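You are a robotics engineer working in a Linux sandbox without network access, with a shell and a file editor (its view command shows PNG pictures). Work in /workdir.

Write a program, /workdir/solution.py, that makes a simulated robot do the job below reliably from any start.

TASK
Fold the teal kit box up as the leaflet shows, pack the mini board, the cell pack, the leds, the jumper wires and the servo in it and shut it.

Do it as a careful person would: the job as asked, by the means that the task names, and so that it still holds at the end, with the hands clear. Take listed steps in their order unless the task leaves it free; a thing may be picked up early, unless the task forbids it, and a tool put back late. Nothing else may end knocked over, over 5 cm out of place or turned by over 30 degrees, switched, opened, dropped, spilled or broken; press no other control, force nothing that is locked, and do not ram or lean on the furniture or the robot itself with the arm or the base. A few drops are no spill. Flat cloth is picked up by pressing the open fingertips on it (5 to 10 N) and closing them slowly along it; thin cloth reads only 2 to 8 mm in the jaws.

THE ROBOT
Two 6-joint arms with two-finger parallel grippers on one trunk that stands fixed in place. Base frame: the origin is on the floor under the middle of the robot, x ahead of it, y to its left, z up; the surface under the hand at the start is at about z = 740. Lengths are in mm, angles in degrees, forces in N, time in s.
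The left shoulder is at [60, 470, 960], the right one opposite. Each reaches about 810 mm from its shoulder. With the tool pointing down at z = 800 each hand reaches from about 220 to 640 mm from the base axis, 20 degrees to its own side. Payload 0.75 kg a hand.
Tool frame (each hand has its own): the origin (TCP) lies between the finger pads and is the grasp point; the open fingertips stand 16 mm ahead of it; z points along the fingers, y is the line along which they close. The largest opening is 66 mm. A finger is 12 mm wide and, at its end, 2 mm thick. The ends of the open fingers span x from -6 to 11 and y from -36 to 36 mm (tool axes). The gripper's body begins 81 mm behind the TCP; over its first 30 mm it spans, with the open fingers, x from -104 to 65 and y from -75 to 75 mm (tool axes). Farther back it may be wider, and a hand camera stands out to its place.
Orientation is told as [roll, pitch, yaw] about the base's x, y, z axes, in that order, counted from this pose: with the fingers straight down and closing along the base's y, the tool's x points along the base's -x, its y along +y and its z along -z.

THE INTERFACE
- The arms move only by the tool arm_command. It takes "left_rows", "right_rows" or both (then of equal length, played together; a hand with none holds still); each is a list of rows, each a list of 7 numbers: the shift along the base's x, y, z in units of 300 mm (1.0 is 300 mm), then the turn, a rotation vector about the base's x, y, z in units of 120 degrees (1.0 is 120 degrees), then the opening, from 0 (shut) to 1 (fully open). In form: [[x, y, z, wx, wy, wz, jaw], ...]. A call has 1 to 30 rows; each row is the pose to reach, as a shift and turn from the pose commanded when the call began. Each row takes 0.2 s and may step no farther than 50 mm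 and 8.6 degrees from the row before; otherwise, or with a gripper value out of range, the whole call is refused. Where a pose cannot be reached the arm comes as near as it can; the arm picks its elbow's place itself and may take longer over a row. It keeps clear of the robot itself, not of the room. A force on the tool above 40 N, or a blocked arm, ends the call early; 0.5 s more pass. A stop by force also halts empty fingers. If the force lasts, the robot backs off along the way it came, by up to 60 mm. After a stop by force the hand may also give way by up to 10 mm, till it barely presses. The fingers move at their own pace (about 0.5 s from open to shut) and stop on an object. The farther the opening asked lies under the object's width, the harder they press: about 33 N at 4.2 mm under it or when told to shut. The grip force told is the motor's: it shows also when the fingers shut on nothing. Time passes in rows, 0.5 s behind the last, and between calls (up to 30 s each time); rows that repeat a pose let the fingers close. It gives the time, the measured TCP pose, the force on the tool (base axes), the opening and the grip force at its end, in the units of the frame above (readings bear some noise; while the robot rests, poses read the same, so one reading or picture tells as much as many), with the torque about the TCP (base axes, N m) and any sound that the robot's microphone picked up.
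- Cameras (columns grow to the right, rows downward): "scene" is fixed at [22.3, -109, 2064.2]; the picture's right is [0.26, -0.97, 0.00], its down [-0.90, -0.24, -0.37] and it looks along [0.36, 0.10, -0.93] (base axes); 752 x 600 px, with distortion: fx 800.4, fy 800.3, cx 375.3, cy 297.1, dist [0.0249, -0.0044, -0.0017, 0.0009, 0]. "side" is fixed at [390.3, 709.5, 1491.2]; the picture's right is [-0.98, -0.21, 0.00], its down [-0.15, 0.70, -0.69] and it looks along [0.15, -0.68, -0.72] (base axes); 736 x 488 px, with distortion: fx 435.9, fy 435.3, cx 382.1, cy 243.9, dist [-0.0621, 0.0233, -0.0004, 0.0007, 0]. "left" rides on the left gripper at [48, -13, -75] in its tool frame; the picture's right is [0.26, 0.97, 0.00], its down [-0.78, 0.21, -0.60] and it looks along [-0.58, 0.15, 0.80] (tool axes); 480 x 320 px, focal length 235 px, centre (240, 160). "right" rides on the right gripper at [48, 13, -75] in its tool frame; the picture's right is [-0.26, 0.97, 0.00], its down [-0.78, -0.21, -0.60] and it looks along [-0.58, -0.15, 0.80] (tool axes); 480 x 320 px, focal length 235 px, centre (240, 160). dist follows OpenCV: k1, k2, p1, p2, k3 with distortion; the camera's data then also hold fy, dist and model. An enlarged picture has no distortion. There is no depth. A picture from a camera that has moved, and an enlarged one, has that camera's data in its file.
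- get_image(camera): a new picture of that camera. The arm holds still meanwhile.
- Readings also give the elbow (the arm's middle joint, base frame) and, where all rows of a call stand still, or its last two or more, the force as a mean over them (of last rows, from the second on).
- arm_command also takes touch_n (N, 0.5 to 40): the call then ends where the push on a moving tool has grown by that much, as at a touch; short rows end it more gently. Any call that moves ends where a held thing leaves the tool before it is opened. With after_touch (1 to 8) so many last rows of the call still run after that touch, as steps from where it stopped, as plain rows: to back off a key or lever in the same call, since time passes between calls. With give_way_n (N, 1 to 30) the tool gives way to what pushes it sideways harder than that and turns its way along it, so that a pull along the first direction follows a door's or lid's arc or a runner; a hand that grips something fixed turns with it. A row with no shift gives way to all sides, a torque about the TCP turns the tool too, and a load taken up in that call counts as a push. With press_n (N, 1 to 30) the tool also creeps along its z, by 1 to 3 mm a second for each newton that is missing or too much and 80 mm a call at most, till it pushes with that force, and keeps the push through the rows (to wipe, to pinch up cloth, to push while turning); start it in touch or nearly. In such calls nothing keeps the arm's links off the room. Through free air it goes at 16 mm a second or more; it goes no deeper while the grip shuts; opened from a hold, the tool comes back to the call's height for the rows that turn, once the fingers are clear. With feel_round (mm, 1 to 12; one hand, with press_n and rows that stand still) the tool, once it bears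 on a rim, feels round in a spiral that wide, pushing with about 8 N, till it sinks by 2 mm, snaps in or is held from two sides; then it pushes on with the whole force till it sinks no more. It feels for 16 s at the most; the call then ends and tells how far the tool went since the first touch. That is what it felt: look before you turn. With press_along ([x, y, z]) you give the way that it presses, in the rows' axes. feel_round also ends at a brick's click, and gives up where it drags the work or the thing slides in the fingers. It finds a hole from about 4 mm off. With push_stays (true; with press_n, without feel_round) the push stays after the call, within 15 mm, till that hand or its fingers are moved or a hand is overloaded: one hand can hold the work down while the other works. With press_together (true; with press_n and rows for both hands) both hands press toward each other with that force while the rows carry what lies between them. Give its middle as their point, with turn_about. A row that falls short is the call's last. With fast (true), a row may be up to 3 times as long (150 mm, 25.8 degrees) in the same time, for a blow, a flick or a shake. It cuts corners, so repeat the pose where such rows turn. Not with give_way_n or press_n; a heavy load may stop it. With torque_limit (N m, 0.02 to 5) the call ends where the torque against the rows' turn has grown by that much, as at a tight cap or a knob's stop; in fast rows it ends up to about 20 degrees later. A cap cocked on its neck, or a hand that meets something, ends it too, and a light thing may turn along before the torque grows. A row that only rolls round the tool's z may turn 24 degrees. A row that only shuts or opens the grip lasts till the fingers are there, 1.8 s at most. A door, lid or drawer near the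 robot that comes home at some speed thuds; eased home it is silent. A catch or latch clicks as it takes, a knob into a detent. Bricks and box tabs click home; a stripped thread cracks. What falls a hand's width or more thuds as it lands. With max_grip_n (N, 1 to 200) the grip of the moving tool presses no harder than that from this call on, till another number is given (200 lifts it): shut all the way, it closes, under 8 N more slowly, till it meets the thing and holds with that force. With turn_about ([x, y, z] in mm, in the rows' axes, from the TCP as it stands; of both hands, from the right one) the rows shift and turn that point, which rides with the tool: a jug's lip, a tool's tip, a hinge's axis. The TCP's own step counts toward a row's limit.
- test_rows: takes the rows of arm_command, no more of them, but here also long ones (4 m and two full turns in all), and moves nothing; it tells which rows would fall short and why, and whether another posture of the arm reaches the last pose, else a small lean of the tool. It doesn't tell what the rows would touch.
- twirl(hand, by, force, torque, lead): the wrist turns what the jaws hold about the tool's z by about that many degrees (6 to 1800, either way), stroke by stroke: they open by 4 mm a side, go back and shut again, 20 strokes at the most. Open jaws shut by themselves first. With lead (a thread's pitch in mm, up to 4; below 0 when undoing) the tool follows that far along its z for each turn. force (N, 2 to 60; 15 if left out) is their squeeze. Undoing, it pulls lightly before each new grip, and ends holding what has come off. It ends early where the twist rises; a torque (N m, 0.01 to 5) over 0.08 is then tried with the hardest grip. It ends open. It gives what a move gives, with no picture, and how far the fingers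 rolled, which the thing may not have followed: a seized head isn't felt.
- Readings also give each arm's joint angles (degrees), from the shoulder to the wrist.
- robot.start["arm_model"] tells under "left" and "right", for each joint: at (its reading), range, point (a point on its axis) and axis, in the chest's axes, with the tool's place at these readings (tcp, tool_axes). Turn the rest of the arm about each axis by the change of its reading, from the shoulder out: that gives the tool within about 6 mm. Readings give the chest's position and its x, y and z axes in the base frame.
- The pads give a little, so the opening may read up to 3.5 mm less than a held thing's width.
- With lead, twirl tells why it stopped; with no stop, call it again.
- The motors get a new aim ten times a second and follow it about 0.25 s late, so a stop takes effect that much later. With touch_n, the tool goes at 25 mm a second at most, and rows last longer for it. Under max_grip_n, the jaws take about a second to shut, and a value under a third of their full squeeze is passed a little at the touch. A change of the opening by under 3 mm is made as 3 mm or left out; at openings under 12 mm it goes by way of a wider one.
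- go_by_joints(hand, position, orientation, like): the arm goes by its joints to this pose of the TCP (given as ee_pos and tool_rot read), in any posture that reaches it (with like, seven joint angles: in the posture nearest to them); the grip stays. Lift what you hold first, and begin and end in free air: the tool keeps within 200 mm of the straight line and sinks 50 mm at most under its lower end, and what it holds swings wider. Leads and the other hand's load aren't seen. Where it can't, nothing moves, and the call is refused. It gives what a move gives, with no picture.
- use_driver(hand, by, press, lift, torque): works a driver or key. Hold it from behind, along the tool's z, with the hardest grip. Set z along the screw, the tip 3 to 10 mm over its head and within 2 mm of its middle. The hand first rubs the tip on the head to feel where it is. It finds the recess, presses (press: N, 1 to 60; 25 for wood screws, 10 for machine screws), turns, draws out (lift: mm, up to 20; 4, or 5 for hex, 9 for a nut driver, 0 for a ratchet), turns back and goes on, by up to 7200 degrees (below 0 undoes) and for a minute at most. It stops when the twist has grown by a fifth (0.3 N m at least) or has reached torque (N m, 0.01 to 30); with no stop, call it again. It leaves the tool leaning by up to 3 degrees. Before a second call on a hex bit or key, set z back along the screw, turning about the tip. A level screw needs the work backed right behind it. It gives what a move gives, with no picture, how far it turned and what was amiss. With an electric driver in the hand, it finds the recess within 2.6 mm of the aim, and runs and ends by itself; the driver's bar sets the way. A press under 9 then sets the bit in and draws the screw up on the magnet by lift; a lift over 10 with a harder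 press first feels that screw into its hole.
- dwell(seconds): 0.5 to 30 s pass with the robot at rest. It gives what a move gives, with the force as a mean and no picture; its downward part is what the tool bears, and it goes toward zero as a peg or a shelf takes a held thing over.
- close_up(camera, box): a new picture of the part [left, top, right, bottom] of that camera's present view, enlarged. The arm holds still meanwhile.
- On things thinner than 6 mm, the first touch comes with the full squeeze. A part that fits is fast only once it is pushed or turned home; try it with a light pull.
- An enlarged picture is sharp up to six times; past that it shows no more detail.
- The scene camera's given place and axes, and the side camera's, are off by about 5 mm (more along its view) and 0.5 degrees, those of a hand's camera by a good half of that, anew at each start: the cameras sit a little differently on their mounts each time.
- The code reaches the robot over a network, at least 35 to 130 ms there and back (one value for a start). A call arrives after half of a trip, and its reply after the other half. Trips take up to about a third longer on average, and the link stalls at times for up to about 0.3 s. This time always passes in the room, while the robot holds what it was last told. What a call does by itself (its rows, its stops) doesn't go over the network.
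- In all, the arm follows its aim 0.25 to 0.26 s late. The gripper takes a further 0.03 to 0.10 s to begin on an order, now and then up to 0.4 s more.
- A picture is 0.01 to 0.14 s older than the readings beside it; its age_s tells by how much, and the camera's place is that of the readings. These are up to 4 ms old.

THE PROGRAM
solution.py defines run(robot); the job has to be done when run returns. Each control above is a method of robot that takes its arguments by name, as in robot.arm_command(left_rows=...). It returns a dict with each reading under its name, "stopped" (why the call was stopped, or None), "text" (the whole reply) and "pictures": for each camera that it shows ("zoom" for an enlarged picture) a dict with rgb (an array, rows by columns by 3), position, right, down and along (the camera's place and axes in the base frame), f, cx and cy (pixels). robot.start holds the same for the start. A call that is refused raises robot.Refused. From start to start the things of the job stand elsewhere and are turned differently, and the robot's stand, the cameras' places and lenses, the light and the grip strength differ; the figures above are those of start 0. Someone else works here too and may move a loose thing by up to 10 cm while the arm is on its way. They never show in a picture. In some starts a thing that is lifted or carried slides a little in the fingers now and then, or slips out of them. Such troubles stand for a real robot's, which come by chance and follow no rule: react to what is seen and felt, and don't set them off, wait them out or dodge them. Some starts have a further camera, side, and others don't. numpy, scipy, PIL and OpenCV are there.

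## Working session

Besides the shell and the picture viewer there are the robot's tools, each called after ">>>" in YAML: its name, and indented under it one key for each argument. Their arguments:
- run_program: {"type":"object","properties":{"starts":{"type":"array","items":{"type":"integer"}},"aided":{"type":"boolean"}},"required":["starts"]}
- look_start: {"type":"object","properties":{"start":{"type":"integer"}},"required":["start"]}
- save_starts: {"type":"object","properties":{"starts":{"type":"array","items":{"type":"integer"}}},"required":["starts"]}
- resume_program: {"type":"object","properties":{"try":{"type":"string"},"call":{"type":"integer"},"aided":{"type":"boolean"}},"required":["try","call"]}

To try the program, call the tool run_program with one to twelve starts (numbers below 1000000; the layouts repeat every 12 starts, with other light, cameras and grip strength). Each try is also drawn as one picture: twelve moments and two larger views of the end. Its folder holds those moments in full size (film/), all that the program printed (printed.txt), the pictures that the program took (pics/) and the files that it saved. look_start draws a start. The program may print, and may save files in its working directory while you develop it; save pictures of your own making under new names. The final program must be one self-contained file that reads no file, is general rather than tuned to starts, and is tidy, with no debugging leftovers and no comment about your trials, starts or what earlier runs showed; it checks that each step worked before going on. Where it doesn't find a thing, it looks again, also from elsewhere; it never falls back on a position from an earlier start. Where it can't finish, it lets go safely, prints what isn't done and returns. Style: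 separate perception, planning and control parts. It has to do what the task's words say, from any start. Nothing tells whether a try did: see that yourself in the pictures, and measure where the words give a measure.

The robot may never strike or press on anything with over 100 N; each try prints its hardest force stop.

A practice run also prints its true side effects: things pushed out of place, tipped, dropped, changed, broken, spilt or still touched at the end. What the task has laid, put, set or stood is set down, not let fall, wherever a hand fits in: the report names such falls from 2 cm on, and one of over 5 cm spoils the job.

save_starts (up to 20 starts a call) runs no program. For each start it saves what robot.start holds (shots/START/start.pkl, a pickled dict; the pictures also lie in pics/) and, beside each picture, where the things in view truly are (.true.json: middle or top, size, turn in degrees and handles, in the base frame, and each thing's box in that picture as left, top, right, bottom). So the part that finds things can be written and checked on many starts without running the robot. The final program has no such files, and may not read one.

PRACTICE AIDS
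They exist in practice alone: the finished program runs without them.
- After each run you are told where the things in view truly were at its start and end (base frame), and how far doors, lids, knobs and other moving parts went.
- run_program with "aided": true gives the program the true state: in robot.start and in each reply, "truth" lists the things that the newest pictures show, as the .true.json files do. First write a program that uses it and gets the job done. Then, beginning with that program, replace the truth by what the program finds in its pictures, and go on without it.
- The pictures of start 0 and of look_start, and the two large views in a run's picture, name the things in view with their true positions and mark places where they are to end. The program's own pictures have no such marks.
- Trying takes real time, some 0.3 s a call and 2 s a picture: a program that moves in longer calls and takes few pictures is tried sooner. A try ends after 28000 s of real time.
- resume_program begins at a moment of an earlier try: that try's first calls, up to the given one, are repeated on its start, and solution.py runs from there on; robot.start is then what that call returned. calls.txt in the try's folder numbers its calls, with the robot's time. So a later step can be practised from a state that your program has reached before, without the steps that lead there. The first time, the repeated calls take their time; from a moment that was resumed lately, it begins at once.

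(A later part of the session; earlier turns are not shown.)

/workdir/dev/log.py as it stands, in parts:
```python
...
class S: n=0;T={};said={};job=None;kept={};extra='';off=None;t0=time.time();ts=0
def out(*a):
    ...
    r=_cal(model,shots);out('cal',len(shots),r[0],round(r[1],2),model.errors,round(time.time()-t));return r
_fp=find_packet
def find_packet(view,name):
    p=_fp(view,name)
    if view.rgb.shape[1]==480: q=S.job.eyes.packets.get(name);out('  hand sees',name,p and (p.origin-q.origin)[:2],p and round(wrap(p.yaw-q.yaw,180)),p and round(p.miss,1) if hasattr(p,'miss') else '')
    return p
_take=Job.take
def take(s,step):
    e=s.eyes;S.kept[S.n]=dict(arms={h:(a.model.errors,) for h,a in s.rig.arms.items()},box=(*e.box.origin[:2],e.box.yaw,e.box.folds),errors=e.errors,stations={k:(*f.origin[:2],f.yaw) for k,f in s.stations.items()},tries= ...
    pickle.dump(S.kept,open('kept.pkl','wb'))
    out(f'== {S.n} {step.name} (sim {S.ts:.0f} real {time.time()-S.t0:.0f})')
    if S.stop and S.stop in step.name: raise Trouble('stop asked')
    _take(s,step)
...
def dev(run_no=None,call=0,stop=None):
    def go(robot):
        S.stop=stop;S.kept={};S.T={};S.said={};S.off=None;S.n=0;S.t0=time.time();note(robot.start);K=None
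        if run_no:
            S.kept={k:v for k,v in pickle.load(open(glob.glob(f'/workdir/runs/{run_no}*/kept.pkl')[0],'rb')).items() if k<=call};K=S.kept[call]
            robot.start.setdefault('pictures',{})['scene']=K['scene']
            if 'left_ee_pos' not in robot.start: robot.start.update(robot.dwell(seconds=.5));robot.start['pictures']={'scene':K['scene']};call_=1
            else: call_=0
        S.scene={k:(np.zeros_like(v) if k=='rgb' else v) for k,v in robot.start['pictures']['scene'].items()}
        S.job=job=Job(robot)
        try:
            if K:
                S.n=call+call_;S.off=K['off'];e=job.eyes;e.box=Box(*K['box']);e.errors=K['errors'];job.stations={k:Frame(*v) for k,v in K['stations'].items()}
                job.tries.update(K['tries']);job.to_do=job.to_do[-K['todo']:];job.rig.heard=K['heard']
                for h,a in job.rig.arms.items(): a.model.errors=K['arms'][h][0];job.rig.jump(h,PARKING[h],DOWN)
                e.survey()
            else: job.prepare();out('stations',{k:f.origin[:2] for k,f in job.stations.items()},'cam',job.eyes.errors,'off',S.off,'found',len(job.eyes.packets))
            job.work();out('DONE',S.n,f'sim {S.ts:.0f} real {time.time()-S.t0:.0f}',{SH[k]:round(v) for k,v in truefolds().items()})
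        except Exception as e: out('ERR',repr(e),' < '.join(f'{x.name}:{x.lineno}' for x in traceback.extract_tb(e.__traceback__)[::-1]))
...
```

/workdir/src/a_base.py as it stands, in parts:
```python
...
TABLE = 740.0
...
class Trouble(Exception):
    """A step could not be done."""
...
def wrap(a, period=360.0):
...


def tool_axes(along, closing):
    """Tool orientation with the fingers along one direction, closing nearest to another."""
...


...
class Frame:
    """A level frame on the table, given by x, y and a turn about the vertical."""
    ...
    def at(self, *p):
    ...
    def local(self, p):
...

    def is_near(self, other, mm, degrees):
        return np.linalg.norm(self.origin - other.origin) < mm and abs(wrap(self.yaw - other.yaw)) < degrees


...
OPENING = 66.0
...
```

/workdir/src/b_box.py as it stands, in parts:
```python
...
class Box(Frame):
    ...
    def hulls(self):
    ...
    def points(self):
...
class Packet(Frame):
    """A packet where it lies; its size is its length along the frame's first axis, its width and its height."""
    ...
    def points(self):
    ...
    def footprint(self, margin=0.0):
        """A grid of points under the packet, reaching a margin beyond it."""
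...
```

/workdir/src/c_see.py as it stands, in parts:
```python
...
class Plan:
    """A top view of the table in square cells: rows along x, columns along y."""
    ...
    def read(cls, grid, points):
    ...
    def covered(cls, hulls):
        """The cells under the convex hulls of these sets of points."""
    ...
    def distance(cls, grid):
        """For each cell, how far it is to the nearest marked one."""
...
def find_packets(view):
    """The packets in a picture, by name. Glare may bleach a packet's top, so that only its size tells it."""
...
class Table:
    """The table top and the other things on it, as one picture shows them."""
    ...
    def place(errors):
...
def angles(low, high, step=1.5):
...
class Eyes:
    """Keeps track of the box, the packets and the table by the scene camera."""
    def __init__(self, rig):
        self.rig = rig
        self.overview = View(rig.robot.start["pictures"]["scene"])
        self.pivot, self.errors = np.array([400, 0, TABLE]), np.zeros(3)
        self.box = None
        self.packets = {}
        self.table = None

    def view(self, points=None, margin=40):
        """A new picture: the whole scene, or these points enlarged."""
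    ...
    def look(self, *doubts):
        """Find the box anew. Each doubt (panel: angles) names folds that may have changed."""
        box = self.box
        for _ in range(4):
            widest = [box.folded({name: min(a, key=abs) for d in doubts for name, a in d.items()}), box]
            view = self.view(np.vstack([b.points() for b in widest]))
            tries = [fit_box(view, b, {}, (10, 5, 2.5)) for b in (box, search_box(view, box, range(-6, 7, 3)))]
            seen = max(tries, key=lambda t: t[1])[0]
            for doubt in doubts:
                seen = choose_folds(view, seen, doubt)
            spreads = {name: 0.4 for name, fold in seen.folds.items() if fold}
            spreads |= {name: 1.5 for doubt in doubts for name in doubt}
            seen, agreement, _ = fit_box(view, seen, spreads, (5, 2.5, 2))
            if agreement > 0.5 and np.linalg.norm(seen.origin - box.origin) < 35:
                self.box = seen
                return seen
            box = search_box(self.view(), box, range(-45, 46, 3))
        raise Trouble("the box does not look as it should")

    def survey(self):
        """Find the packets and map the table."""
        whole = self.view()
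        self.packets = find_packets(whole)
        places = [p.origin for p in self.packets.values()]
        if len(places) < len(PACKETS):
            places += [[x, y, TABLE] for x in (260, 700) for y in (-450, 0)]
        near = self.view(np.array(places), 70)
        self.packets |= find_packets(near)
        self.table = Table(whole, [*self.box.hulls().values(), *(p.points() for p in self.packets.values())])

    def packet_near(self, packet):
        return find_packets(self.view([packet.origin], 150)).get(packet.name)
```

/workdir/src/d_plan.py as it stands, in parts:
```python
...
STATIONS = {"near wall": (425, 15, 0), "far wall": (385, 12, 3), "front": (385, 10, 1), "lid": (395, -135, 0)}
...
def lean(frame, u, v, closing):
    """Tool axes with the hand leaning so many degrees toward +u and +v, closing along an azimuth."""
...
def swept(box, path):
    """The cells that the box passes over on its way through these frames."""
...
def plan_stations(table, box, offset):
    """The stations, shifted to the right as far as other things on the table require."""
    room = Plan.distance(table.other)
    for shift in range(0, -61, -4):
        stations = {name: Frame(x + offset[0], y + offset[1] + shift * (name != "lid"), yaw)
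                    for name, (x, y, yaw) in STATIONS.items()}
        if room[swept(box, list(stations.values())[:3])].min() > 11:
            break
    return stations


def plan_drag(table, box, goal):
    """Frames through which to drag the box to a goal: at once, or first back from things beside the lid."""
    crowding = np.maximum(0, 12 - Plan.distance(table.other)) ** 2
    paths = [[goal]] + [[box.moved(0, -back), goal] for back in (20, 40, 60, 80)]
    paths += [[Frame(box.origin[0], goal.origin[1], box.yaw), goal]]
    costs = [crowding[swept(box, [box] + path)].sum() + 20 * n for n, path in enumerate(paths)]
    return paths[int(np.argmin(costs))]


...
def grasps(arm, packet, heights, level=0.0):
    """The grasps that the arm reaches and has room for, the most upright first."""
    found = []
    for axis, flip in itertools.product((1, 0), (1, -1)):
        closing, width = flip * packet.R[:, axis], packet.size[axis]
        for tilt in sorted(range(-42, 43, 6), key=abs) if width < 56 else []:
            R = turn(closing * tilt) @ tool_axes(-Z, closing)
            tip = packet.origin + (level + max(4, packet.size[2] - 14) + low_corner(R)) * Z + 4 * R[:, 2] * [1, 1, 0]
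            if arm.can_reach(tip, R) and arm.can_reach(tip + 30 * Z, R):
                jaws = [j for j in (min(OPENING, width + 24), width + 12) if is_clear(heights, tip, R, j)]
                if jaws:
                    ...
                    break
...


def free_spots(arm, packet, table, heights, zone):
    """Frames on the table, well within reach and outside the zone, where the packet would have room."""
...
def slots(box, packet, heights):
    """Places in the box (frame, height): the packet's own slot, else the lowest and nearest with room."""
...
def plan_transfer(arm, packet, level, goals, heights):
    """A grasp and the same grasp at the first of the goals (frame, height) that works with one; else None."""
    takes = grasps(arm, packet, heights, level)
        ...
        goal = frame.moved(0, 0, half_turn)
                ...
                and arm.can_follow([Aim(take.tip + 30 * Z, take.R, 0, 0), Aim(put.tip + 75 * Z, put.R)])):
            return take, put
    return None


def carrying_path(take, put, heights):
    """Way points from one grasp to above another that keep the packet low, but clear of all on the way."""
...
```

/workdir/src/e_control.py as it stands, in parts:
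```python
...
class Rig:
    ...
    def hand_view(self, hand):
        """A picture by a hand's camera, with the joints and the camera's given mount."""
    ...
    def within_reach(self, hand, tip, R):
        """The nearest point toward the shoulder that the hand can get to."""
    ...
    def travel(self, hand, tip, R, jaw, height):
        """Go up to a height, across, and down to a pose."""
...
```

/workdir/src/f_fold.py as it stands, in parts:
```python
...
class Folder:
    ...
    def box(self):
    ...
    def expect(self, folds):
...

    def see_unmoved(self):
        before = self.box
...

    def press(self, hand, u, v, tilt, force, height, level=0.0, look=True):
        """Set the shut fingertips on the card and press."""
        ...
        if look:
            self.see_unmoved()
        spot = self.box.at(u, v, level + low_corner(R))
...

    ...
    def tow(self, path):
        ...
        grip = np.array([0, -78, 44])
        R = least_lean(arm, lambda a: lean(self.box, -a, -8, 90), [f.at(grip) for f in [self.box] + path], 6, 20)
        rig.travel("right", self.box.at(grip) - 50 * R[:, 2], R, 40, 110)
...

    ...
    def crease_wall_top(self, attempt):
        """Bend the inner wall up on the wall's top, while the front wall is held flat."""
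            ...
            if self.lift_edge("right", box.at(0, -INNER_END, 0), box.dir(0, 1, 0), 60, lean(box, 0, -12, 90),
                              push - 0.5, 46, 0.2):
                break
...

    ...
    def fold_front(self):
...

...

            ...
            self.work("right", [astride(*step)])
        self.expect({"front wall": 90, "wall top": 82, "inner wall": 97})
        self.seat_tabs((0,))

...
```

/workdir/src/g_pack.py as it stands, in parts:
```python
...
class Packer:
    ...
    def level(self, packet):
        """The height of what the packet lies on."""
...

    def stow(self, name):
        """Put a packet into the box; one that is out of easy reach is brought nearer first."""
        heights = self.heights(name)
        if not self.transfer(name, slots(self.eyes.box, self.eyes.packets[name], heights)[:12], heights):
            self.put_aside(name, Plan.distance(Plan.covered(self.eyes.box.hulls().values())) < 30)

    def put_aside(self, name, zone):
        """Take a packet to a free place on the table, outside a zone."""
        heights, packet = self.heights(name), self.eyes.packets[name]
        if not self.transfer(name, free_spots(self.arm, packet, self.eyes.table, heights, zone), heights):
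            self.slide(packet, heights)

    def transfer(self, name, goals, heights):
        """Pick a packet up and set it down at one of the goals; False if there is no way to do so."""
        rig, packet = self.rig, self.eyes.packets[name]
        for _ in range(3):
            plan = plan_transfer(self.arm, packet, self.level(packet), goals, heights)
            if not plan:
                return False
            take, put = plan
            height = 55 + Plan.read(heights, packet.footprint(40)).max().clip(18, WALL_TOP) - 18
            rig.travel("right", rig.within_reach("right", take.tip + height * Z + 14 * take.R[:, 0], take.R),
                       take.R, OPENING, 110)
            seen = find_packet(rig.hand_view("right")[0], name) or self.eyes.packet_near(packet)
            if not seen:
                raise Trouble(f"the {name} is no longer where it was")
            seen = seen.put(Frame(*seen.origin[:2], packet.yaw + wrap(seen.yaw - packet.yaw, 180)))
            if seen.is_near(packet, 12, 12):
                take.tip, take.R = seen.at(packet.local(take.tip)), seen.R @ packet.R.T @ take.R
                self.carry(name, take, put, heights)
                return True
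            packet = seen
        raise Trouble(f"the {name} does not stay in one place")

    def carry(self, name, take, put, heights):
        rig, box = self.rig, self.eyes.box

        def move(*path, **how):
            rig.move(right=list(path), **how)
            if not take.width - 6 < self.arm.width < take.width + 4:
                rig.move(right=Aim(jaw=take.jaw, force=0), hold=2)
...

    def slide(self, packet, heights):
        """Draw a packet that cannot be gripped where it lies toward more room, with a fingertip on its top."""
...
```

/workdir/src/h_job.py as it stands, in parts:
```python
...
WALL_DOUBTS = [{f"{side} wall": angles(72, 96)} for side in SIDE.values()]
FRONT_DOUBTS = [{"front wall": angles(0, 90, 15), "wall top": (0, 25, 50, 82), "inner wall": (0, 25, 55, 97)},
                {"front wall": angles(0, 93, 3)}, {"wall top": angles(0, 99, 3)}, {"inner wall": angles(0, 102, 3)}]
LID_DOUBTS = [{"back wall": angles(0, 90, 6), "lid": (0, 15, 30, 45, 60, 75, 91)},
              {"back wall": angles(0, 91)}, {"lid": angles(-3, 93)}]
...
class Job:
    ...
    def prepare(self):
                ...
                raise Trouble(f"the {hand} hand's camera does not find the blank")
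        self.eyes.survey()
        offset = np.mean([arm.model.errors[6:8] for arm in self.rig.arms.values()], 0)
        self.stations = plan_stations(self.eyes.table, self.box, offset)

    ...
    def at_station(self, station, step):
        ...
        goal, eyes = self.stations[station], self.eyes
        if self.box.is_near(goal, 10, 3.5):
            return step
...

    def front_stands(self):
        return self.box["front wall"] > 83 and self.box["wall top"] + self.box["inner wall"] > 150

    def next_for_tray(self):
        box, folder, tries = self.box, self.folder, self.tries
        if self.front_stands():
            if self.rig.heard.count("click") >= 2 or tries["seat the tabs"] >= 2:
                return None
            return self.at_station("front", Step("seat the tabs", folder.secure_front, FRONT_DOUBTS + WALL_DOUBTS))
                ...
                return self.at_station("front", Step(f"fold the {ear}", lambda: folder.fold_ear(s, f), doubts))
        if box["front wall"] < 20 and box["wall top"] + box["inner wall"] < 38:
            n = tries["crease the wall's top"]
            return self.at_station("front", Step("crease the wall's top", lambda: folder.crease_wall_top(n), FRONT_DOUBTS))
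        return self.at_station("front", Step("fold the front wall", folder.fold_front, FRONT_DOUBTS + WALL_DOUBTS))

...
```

View /tmp/a.png

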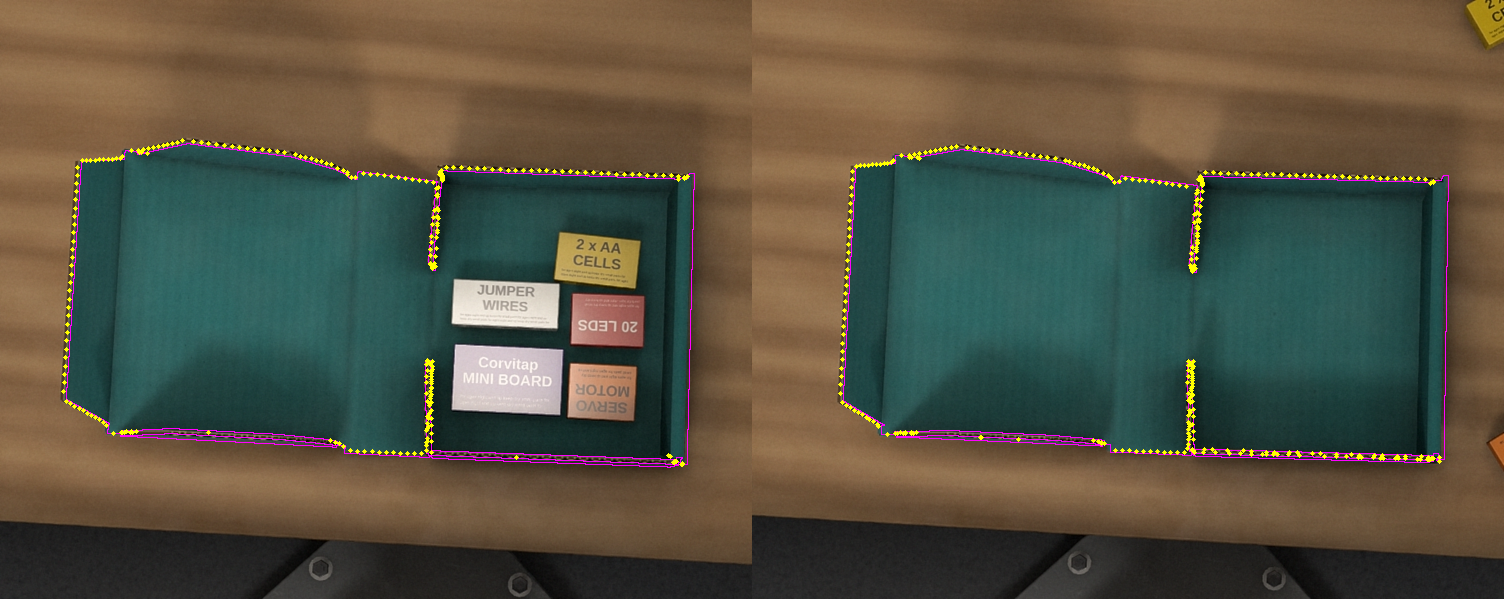

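```bash
cd /workdir && python3 - <<'E'
def sub(f,*pairs):
    s=open(f).read()
    for a,b in pairs:
        assert s.count(a)==1,(f,a,s.count(a))
        s=s.replace(a,b)
    open(f,'w').write(s)
open('dev/ed.py','w').write('''def sub(f,*pairs):
    f='/workdir/'+f;s=open(f).read()
    for a,b in pairs:
        assert s.count(a)==1,(f,a,s.count(a))
        s=s.replace(a,b)
    open(f,'w').write(s)
def between(f,a,b,new):
    f='/workdir/'+f;s=open(f).read();i=s.index(a);j=s.index(b,i) if b else len(s)
    open(f,'w').write(s[:i]+new+s[j:])
''')
import sys;sys.path.insert(0,'dev')
from ed import *
sub('src/c_see.py',
 ("if agreement > 0.5 and np.linalg.norm(seen.origin - box.origin) < 35:","if agreement > 0.35 and np.linalg.norm(seen.origin - box.origin) < 35:"),
 ("        self.packets = {}\n        self.table = None\n","        self.packets = {}\n        self.packed = {}\n        self.table = None\n"))
between('src/c_see.py','    def survey(self):',None,'''    def survey(self):
        """Find the packets and map the table. Packets that were put into the box go along with it."""
        whole = self.view()
        seen = find_packets(whole)
        places = [p.origin for p in seen.values()]
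        if len(seen | self.packed) < len(PACKETS) or not places:
            places += [[x, y, TABLE] for x in (260, 700) for y in (-450, 0)]
        seen |= find_packets(self.view(np.array(places), 70))
        carried = {name: packet.put(packet.carried(box, self.box)) for name, (packet, box) in self.packed.items()}
        self.packets = seen | {name: p for name, p in carried.items() if seen.get(name, p).is_near(p, 30, 181)}
        self.table = Table(whole, [*self.box.hulls().values(), *(p.points() for p in self.packets.values())])

    def packet_near(self, packet):
        """Look for a packet with the right hand's camera, and else with the scene camera around its last place."""
        return (find_packets(self.rig.hand_view("right")[0]).get(packet.name)
                or find_packets(self.view([packet.origin], 150)).get(packet.name))
''')
sub('src/a_base.py',('''    def is_near(self''','''    def carried(self, start, goal):
        """Where this frame gets to when it goes along with another from start to goal."""
        return Frame(*goal.at(start.local(self.origin))[:2], self.yaw + goal.yaw - start.yaw)

    def is_near(self'''))
between('src/d_plan.py','    for shift in range(0, -61, -4):','def plan_drag','''    options = [{name: Frame(x + offset[0], y + offset[1] + shift * (name != "lid"), yaw)
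                for name, (x, y, yaw) in STATIONS.items()} for shift in range(0, -61, -4)]
    return max(options, key=lambda stations: min(room[swept(box, list(stations.values())[:3])].min(), 11))


''')
sub('src/f_fold.py',("lambda a: lean(self.box, -a, -8, 90)","lambda a: lean(self.box, -a, 0, 90)"),
 ("push - 0.5, 46, 0.2)","push - 0.5, 58, 0.2)"))
between('src/g_pack.py','    def stow(self, name):','    def slide(','''    def stow(self, name):
        """Put a packet into the box; one that is out of easy reach is brought nearer first."""
        heights = self.heights(name)
        if not self.transfer(name, slots(self.eyes.box, self.eyes.packets[name], heights)[:12], heights):
            self.put_aside(name, Plan.distance(Plan.covered(self.eyes.box.hulls().values())) < 30)

    def put_aside(self, name, zone):
        """Take a packet to a free place on the table, outside a zone."""
        heights, packet = self.heights(name), self.eyes.packets[name]
        if not self.transfer(name, free_spots(self.arm, packet, self.eyes.table, heights, zone), heights):
            self.slide(packet, heights)

    def hover(self, grasp, height):
        """Hold the open hand over a grasp, so that its camera sees the packet."""
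        tip = self.rig.within_reach("right", grasp.tip + height * Z + 14 * grasp.R[:, 0], grasp.R)
        near = np.linalg.norm((tip - self.arm.tip)[:2]) < 60
        self.rig.travel("right", tip, grasp.R, OPENING, height if near else 110)

    def transfer(self, name, goals, heights):
        """Pick a packet up and set it down at one of the goals; False if there is no way to do so."""
        eyes, packet = self.eyes, self.eyes.packets[name]
        for _ in range(4):
            plan = plan_transfer(self.arm, packet, self.level(packet), goals, heights)
            if not plan:
                return False
            take, put, goal = plan
            self.hover(take, 37 + Plan.read(heights, packet.footprint(40)).max().clip(18, WALL_TOP))
            seen = eyes.packet_near(packet)
            if not seen:
                eyes.packed.pop(name, None)
                raise Trouble(f"the {name} is no longer where it was")
            seen = seen.put(Frame(*seen.origin[:2], packet.yaw + wrap(seen.yaw - packet.yaw, 180)))
            if seen.is_near(packet, 10, 8) and (seen.size == packet.size).all():
                break
            packet = seen
        else:
            raise Trouble(f"the {name} does not stay in one place")
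        eyes.packed.pop(name, None)
        take.tip, take.R = seen.at(packet.local(take.tip)), seen.R @ packet.R.T @ take.R
        self.carry(name, take, put, heights, self.level(goal) > 0)
        if self.level(goal):
            self.hover(put, 75)
            eyes.packed[name] = eyes.packet_near(packet.put(goal)) or packet.put(goal), eyes.box
        return True

    def holds(self, grasp):
        return grasp.width - 6 < self.arm.width < grasp.width + 4

    def carry(self, name, take, put, heights, into_box):
        """Grip, carry and set down. In trouble, a packet that is still held goes back to where it was."""
        rig = self.rig
        rig.move(speed=80, right=[Aim(take.tip - 30 * take.R[:, 2], take.R, take.jaw), Aim(take.tip)])
        rig.move(right=Aim(take.tip + np.clip(take.tip - self.arm.tip, -3, 3)))
        rig.move(hold=3, right=Aim(jaw=0))
        try:
            if self.holds(take):
                rig.move(speed=110, right=carrying_path(take, put, heights))
            if not self.holds(take):
                raise Trouble(f"the {name} is not in the fingers")
            if into_box:
                self.eyes.see_unmoved(5, 3)
        except Trouble:
            if self.holds(take):
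                rig.move(speed=80, right=carrying_path(self.arm.aim, take, heights))
                self.set_down(take)
            raise
        self.set_down(put)

    def set_down(self, grasp):
        rig = self.rig
        rig.move(speed=70, right=Aim(grasp.tip + 10 * Z))
        aside = np.clip(grasp.tip - self.arm.tip, -3, 3) * [0.6, 0.6, 0]
        rig.move(speed=30, hold=1, right=Aim(grasp.tip + aside))
        rig.move(hold=2, right=Aim(jaw=grasp.jaw))
        rig.move(speed=80, right=Aim(grasp.tip - 62 * grasp.R[:, 2]))

    def search(self):
        """Look over the table with the hand's camera for packets that the scene camera does not show."""
        for x, y in ((380, -140), (520, -100), (560, -260), (480, -400), (340, -380), (420, -260)):
            if len(self.eyes.packets) == len(PACKETS):
                break
            R = tool_axes([0.45, 0.3, -1], [-0.55, 0.83, 0])
            self.rig.travel("right", self.rig.within_reach("right", np.array([x, y, TABLE + 170]), R), R, OPENING, 170)
            self.eyes.packets = find_packets(self.rig.hand_view("right")[0]) | self.eyes.packets

''')
sub('src/d_plan.py',("            return take, put\n","            return take, put, goal\n"),
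 ('"""A grasp and the same grasp at the first of the goals (frame, height) that works with one; else None."""','"""A grasp, the same grasp at a goal, and that goal: the first one (frame, height) that works. Else None."""'),
 ("max(4, packet.size[2] - 14)","max(5, packet.size[2] - 14)"))
sub('src/c_see.py',('''    def survey(self):''','''    def see_unmoved(self, mm=9, degrees=4):
        before = self.box
        if not self.look().is_near(before, mm, degrees):
            raise Trouble("the box has moved")

    def survey(self):'''))
between('src/f_fold.py','    def see_unmoved(self):','    def press(','')
s=open('src/f_fold.py').read().replace('self.see_unmoved()','self.eyes.see_unmoved()');open('src/f_fold.py','w').write(s)
sub('src/f_fold.py',('"wall top": 82, "inner wall": 97','"wall top": 90, "inner wall": 90'))
between('src/h_job.py','FRONT_DOUBTS = ','LID_DOUBTS','''FRONT_DOUBTS = [{"front wall": angles(0, 90, 15), "wall top": (0, 25, 50, 90), "inner wall": (0, 25, 90)},
                {"front wall": angles(0, 93, 3)}]
''')
sub('src/h_job.py',('''        return self.box["front wall"] > 83 and self.box["wall top"] + self.box["inner wall"] > 150
''','''        """Whether the front wall is upright, which it stays only while the inner wall is hooked over the ears."""
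        return self.box["front wall"] > 80
'''),
('''        if self.front_stands():
            if self.rig''','''        if self.front_stands():
            folder.expect({"wall top": 90, "inner wall": 90})
            if self.rig'''),
('''lambda: folder.crease_wall_top(n), FRONT_DOUBTS))''','''lambda: folder.crease_wall_top(n),
                                                 [{"wall top": angles(0, 75)}]))'''),
('box["wall top"] + box["inner wall"] < 38','box["wall top"] < 35'),
("if self.box.is_near(goal, 10, 3.5):",'if self.box.is_near(goal, 15 if station == "lid" else 10, 3.5):'),
('''        eyes.survey()
        loose =''','''        eyes.survey()
        self.packer.search()
        loose ='''))
sub('dev/log.py',('''_fp=find_packet
def find_packet(view,name):
    p=_fp(view,name)
    if view.rgb.shape[1]==480: q=S.job.eyes.packets.get(name);out('  hand sees',name,p and (p.origin-q.origin)[:2],p and round(wrap(p.yaw-q.yaw,180)),p and round(p.miss,1) if hasattr(p,'miss') else '')
    return p
''','''_pn=Eyes.packet_near
def packet_near(s,q):
    n=S.n;p=_pn(s,q);out('  hand sees' if S.n==n+1 else '!! scene sees',q.name,p and (p.origin-q.origin)[:2],p and round(wrap(p.yaw-q.yaw,180)),p and round(p.miss,1),p and p.size)
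    return p
Eyes.packet_near=packet_near
'''),("heard=s.rig.heard,","heard=s.rig.heard,packed={n:((*p.origin[:2],p.yaw,p.size),(*b.origin[:2],b.yaw)) for n,(p,b) in e.packed.items()},"),
("job.rig.heard=K['heard']","job.rig.heard=K['heard'];e.packed={n:(Packet(n,*p),Frame(*b)) for n,(p,b) in K.get('packed',{}).items()}"))
E
cat > solution.py <<'E'
import sys; sys.path.insert(0,'/workdir/dev')
from log import dev
run=dev()
E
cd dev && python3 -c "import log"
```

```text
(no output)
```

>>> run_program:
  starts: [0,2,105,11]
  aided: true

```text
start 0: the program ran to its end; ended at 858 s after 560 calls; force stops 1, the hardest at 40 N; side effects: none; picture: runs/047_start0/film.png
truly, at the start (base frame, mm): teal kit box middle [443.0, 68.0, 741.0], turned 9.0 degrees; mini board middle [384.0, -216.0, 748.0], turned -107.0 degrees; teal kit box inside top [443.0, 70.0, 743.0], turned 9.0 degrees; cell pack middle [647.0, -316.0, 748.0], turned -90.0 degrees; leds middle [450.0, -325.0, 748.0], turned -126.0 degrees; jumper wires middle [676.0, -205.0, 748.0], turned 17.0 degrees; servo middle [485.0, -204.0, 749.0], turned 90.0 degrees; teal kit box left side middle [324.0, 50.0, 741.0], turned to 0.0 degrees (shut 90.0, open 0.0); teal kit box left front ear middle [340.0, -56.0, 741.0], turned to -0.0 degrees (shut 90.0, open 0.0); teal kit box front wall middle [460.0, -41.0, 741.0], turned to -0.0 degrees (shut 90.0, open 0.0); teal kit box left back ear middle [308.0, 156.0, 741.0], turned to 0.0 degrees (shut 90.0, open 0.0); teal kit box wall top middle [465.0, -73.0, 741.0], turned to -0.0 degrees (shut 90.0, open 0.0); teal kit box back wall middle [426.0, 178.0, 741.0], turned to -0.0 degrees (shut 90.0, open 0.0); teal kit box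 inner wall middle [470.0, -105.0, 741.0], turned to -0.0 degrees (shut 90.0, open 0.0); teal kit box right side middle [562.0, 86.0, 741.0], turned to -0.0 degrees (shut 90.0, open 0.0); teal kit box right front ear middle [579.0, -20.0, 741.0], turned to -0.0 degrees (shut 90.0, open 0.0)
truly, at the end (base frame, mm): teal kit box middle [407.0, -118.0, 741.0], turned 2.0 degrees; mini board middle [369.0, -87.0, 751.0], turned 91.0 degrees; teal kit box inside top [407.0, -116.0, 743.0], turned 2.0 degrees; cell pack middle [455.0, -145.0, 751.0], turned -88.0 degrees; leds middle [407.0, -153.0, 751.0], turned -90.0 degrees; jumper wires middle [421.0, -87.0, 751.0], turned 92.0 degrees; servo middle [365.0, -156.0, 752.0], turned 91.0 degrees; green keycap middle [395.0, 542.0, 746.0], turned -88.0 degrees; purple keycap middle [395.0, 492.0, 746.0], turned -92.0 degrees; orange keycap middle [395.0, 442.0, 746.0], turned -87.0 degrees; white keycap middle [447.0, 542.0, 746.0], turned -96.0 degrees; blue keycap middle [447.0, 492.0, 746.0], turned -94.0 degrees; red keycap middle [447.0, 442.0, 746.0], turned -90.0 degrees; pink keycap middle [499.0, 542.0, 746.0], turned -89.0 degrees; yellow keycap middle [499.0, 492.0, 746.0], turned -83.0 degrees; keypad case middle [495.0, 662.0, 757.0], turned -90.0 degrees
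truly, parts that move: teal kit box left side turns from 90 (shut) to 0 (open) degrees: 0 at the start, 0 to 161.2 on the way, 89.9 at the end; teal kit box left front ear turns from 90 (shut) to 0 (open) degrees: -0 at the start, -77.4 to 166.5 on the way, 89.6 at the end; teal kit box front wall turns from 90 (shut) to 0 (open) degrees: -0 at the start, -0 to 90.6 on the way, 89.5 at the end; teal kit box left back ear turns from 90 (shut) to 0 (open) degrees: 0 at the start, -77.4 to 166 on the way, 89.5 at the end; teal kit box wall top turns from 90 (shut) to 0 (open) degrees: -0 at the start, -0.2 to 98.1 on the way, 91.3 at the end; teal kit box back wall turns from 90 (shut) to 0 (open) degrees: -0 at the start, -0.1 to 90.4 on the way, 87.9 at the end; teal kit box inner wall turns from 90 (shut) to 0 (open) degrees: -0 at the start, -0 to 110.8 on the way, 88 at the end; teal kit box right side turns from 90 (shut) to 0 (open) degrees: -0 at the start, -0 to 161.9 on the way, 89.7 at the end
fold the near wall: stopped in row 1 (right hand): the force on the tool passed its limit at 40 N (the readings are from after the stop); the commanded pose is now the measured one

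start 2: the program ran to its end; ended at 854 s after 549 calls; force stops 4, the hardest at 42 N; side effects: none; picture: runs/047_start2/film.png
truly, at the start (base frame, mm): teal kit box middle [349.0, 37.0, 741.0], turned -27.0 degrees; mini board middle [294.0, -330.0, 748.0], turned -123.0 degrees; teal kit box inside top [349.0, 39.0, 743.0], turned -27.0 degrees; cell pack middle [311.0, -251.0, 748.0], turned 6.0 degrees; leds middle [389.0, -261.0, 748.0], turned -54.0 degrees; jumper wires middle [439.0, -334.0, 748.0], turned 14.0 degrees; servo middle [602.0, -218.0, 749.0], turned -34.0 degrees; teal kit box front wall middle [299.0, -62.0, 741.0], turned to -0.0 degrees (shut 90.0, open 0.0); teal kit box left side middle [241.0, 91.0, 741.0], turned to 0.0 degrees (shut 90.0, open 0.0); teal kit box left front ear middle [193.0, -5.0, 741.0], turned to -0.0 degrees (shut 90.0, open 0.0); teal kit box wall top middle [284.0, -91.0, 741.0], turned to -0.0 degrees (shut 90.0, open 0.0); teal kit box inner wall middle [270.0, -119.0, 741.0], turned to -0.0 degrees (shut 90.0, open 0.0); teal kit box back wall middle [398.0, 136.0, 741.0], turned to -0.0 degrees (shut 90.0, open 0.0); teal kit box left back ear middle [289.0, 188.0, 741.0], turned to 0.0 degrees (shut 90.0, open 0.0); teal kit box right side middle [456.0, -17.0, 741.0], turned to -0.0 degrees (shut 90.0, open 0.0); teal kit box right front ear middle [408.0, -113.0, 741.0], turned to -0.0 degrees (shut 90.0, open 0.0)
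truly, at the end (base frame, mm): teal kit box middle [387.0, 15.0, 741.0], turned 2.0 degrees; mini board middle [294.0, -330.0, 748.0], turned -123.0 degrees; teal kit box inside top [387.0, 17.0, 743.0], turned 2.0 degrees; cell pack middle [311.0, -251.0, 748.0], turned 6.0 degrees; leds middle [389.0, -261.0, 748.0], turned -54.0 degrees; jumper wires middle [439.0, -334.0, 748.0], turned 14.0 degrees; servo middle [602.0, -218.0, 749.0], turned -34.0 degrees; green keycap middle [295.0, 542.0, 746.0], turned -88.0 degrees; white keycap middle [347.0, 543.0, 746.0], turned -96.0 degrees; purple keycap middle [295.0, 492.0, 746.0], turned -92.0 degrees; blue keycap middle [347.0, 493.0, 746.0], turned -94.0 degrees; pink keycap middle [399.0, 542.0, 746.0], turned -89.0 degrees; orange keycap middle [295.0, 443.0, 746.0], turned -87.0 degrees; yellow keycap middle [399.0, 493.0, 746.0], turned -83.0 degrees; keypad case middle [395.0, 663.0, 757.0], turned -90.0 degrees; red keycap middle [347.0, 443.0, 746.0], turned -90.0 degrees
truly, parts that move: teal kit box front wall turns from 90 (shut) to 0 (open) degrees: -0 at the start, -0.1 to 90.8 on the way, 50.3 at the end; teal kit box left side turns from 90 (shut) to 0 (open) degrees: 0 at the start, 0 to 161.9 on the way, 88.1 at the end; teal kit box left front ear turns from 90 (shut) to 0 (open) degrees: -0 at the start, -78.8 to 166.3 on the way, 86.2 at the end; teal kit box wall top turns from 90 (shut) to 0 (open) degrees: -0 at the start, -0.2 to 97 on the way, 54.2 at the end; teal kit box inner wall turns from 90 (shut) to 0 (open) degrees: -0 at the start, -0 to 103 on the way, 58.2 at the end; teal kit box back wall turns from 90 (shut) to 0 (open) degrees: -0 at the start, -0.1 to 0.3 on the way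, 0.1 at the end; teal kit box left back ear turns from 90 (shut) to 0 (open) degrees: 0 at the start, -78.9 to 165.4 on the way, 87.4 at the end; teal kit box right side turns from 90 (shut) to 0 (open) degrees: -0 at the start, -0 to 161.8 on the way, 87.3 at the end
fold the front wall: stopped in row 2 (right hand): the force on the tool passed its limit at 40 N (the readings are from after the stop); the commanded pose is now the measured one
fold the front wall: stopped in row 3 (left hand): the force on the tool passed its limit at 40 N (the readings are from after the stop); the commanded pose is now the measured one
fold the front wall: stopped in row 2 (right hand): the force on the tool passed its limit at 42 N (the readings are from after the stop); the commanded pose is now the measured one
fold the front wall: stopped in row 8 (right hand): the force on the tool passed its limit at 40 N (the readings are from after the stop); the commanded pose is now the measured one

start 105: the program ran to its end; ended at 927 s after 563 calls; force stops 0; side effects: none; picture: runs/047_start105/film.png
truly, at the start (base frame, mm): teal kit box middle [397.0, 6.0, 741.0], turned 20.0 degrees; mini board middle [438.0, -372.0, 748.0], turned -51.0 degrees; teal kit box inside top [396.0, 7.0, 743.0], turned 20.0 degrees; cell pack middle [437.0, -278.0, 748.0], turned -85.0 degrees; leds middle [303.0, -343.0, 748.0], turned 69.0 degrees; jumper wires middle [544.0, -240.0, 748.0], turned -45.0 degrees; servo middle [314.0, -211.0, 749.0], turned -50.0 degrees; teal kit box left side middle [283.0, -35.0, 741.0], turned to 0.0 degrees (shut 90.0, open 0.0); teal kit box back wall middle [359.0, 110.0, 741.0], turned to -0.0 degrees (shut 90.0,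 open 0.0); teal kit box left back ear middle [247.0, 66.0, 741.0], turned to 0.0 degrees (shut 90.0, open 0.0); teal kit box front wall middle [434.0, -98.0, 741.0], turned to -0.0 degrees (shut 90.0, open 0.0); teal kit box left front ear middle [320.0, -136.0, 741.0], turned to -0.0 degrees (shut 90.0, open 0.0); teal kit box right side middle [510.0, 47.0, 741.0], turned to -0.0 degrees (shut 90.0, open 0.0); teal kit box wall top middle [445.0, -129.0, 741.0], turned to -0.0 degrees (shut 90.0, open 0.0); teal kit box right back ear middle [473.0, 148.0, 741.0], turned to 0.0 degrees (shut 90.0, open 0.0); teal kit box inner wall middle [456.0, -159.0, 741.0], turned to -0.0 degrees (shut 90.0, open 0.0)
truly, at the end (base frame, mm): teal kit box middle [393.0, -132.0, 741.0], turned -1.0 degrees; mini board middle [356.0, -98.0, 751.0], turned -90.0 degrees; teal kit box inside top [393.0, -130.0, 743.0], turned -1.0 degrees; cell pack middle [439.0, -165.0, 751.0], turned 90.0 degrees; leds middle [395.0, -169.0, 751.0], turned 90.0 degrees; jumper wires middle [407.0, -99.0, 751.0], turned -90.0 degrees; servo middle [350.0, -168.0, 752.0], turned -90.0 degrees; green keycap middle [345.0, 492.0, 746.0], turned -88.0 degrees; white keycap middle [397.0, 492.0, 746.0], turned -96.0 degrees; purple keycap middle [345.0, 442.0, 746.0], turned -92.0 degrees; keypad case middle [445.0, 612.0, 757.0], turned -90.0 degrees; blue keycap middle [397.0, 442.0, 746.0], turned -94.0 degrees; pink keycap middle [449.0, 492.0, 746.0], turned -89.0 degrees; orange keycap middle [345.0, 392.0, 746.0], turned -87.0 degrees; yellow keycap middle [449.0, 442.0, 746.0], turned -83.0 degrees; red keycap middle [397.0, 392.0, 746.0], turned -90.0 degrees
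truly, parts that move: teal kit box left side turns from 90 (shut) to 0 (open) degrees: 0 at the start, 0 to 161.5 on the way, 89.7 at the end; teal kit box back wall turns from 90 (shut) to 0 (open) degrees: -0 at the start, -0.1 to 90.4 on the way, 88 at the end; teal kit box left back ear turns from 90 (shut) to 0 (open) degrees: 0 at the start, -78.6 to 165.9 on the way, 89.5 at the end; teal kit box front wall turns from 90 (shut) to 0 (open) degrees: -0 at the start, -0 to 90.5 on the way, 89.6 at the end; teal kit box left front ear turns from 90 (shut) to 0 (open) degrees: -0 at the start, -78 to 171.2 on the way, 89.6 at the end; teal kit box right side turns from 90 (shut) to 0 (open) degrees: -0 at the start, -0 to 161.5 on the way, 89.8 at the end; teal kit box wall top turns from 90 (shut) to 0 (open) degrees: -0 at the start, -0.2 to 98.2 on the way, 91.4 at the end; teal kit box right back ear turns from 90 (shut) to 0 (open) degrees: 0 at the start, -74.8 to 168.5 on the way, 89.5 at the end
put the servo aside: the servo is no longer where it was
pack the cell pack: the cell pack is not in the fingers

start 11: the program ran to its end; ended at 563 s after 363 calls; force stops 0; side effects: kit box front is still touched; kit box inner is still touched; kit box left dust is still touched; picture: runs/047_start11/film.png
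truly, at the start (base frame, mm): teal kit box middle [472.0, 147.0, 741.0], turned -18.0 degrees; mini board middle [519.0, -233.0, 748.0], turned 2.0 degrees; teal kit box inside top [473.0, 148.0, 743.0], turned -18.0 degrees; cell pack middle [499.0, -135.0, 748.0], turned 92.0 degrees; leds middle [392.0, -205.0, 748.0], turned 14.0 degrees; jumper wires middle [671.0, -125.0, 748.0], turned 53.0 degrees; servo middle [617.0, -213.0, 749.0], turned 166.0 degrees; teal kit box left front ear middle [324.0, 83.0, 741.0], turned to -0.0 degrees (shut 90.0, open 0.0); teal kit box left side middle [358.0, 185.0, 741.0], turned to 0.0 degrees (shut 90.0, open 0.0); teal kit box front wall middle [437.0, 42.0, 741.0], turned to -0.0 degrees (shut 90.0, open 0.0); teal kit box wall top middle [427.0, 11.0, 741.0], turned to -0.0 degrees (shut 90.0, open 0.0); teal kit box left back ear middle [392.0, 287.0, 741.0], turned to 0.0 degrees (shut 90.0, open 0.0); teal kit box inner wall middle [417.0, -19.0, 741.0], turned to -0.0 degrees (shut 90.0, open 0.0); teal kit box back wall middle [508.0, 252.0, 741.0], turned to -0.0 degrees (shut 90.0, open 0.0); teal kit box right front ear middle [553.0, 7.0, 741.0], turned to -0.0 degrees (shut 90.0, open 0.0); teal kit box right side middle [587.0, 109.0, 741.0], turned to -0.0 degrees (shut 90.0, open 0.0)
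truly, at the end (base frame, mm): teal kit box middle [296.0, -477.0, 939.0], turned -2.0 degrees; mini board middle [566.0, -199.0, 748.0], turned 89.0 degrees; teal kit box inside top [296.0, -475.0, 939.0], turned -2.0 degrees; cell pack middle [500.0, -300.0, 748.0], turned 0.0 degrees; leds middle [389.0, -258.0, 748.0], turned 0.0 degrees; jumper wires middle [671.0, -125.0, 748.0], turned 53.0 degrees; servo middle [617.0, -213.0, 749.0], turned 166.0 degrees; teal kit box wall top middle [287.0, -518.0, 1027.0], turned to 95.0 degrees (shut 90.0, open 0.0); teal kit box front wall middle [288.0, -535.0, 1003.0], turned to 88.7 degrees (shut 90.0, open 0.0); teal kit box inner wall middle [290.0, -514.0, 997.0], turned to 55.2 degrees (shut 90.0, open 0.0); teal kit box right front ear middle [350.0, -534.0, 1007.0], turned to 89.5 degrees (shut 90.0, open 0.0); teal kit box left front ear middle [227.0, -529.0, 996.0], turned to 89.5 degrees (shut 90.0, open 0.0); teal kit box right side middle [385.0, -466.0, 972.0], turned to 90.2 degrees (shut 90.0, open 0.0); teal kit box left side middle [203.0, -459.0, 956.0], turned to 90.1 degrees (shut 90.0, open 0.0); teal kit box right back ear middle [362.0, -395.0, 931.0], turned to 87.0 degrees (shut 90.0, open 0.0); teal kit box left back ear middle [238.0, -390.0, 920.0], turned to 85.5 degrees (shut 90.0, open 0.0)
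truly, parts that move: teal kit box left front ear turns from 90 (shut) to 0 (open) degrees: -0 at the start, -78.8 to 171.3 on the way, 89.5 at the end; teal kit box left side turns from 90 (shut) to 0 (open) degrees: 0 at the start, 0 to 161.6 on the way, 90.1 at the end; teal kit box front wall turns from 90 (shut) to 0 (open) degrees: -0 at the start, -0.1 to 90.5 on the way, 88.7 at the end; teal kit box wall top turns from 90 (shut) to 0 (open) degrees: -0 at the start, -0.2 to 98.3 on the way, 95 at the end; teal kit box left back ear turns from 90 (shut) to 0 (open) degrees: 0 at the start, -78.8 to 165.7 on the way, 85.5 at the end; teal kit box inner wall turns from 90 (shut) to 0 (open) degrees: -0 at the start, -0.9 to 61.1 on the way, 55.2 at the end; teal kit box back wall turns from 90 (shut) to 0 (open) degrees: -0 at the start, -0.1 to 2.2 on the way, 2.2 at the end; teal kit box right front ear turns from 90 (shut) to 0 (open) degrees: -0 at the start, -77.7 to 168.1 on the way, 89.5 at the end
put the mini board aside: the mini board is not in the fingers
fold the front wall: go_by_joints was refused: it found no way there; nothing moved
```

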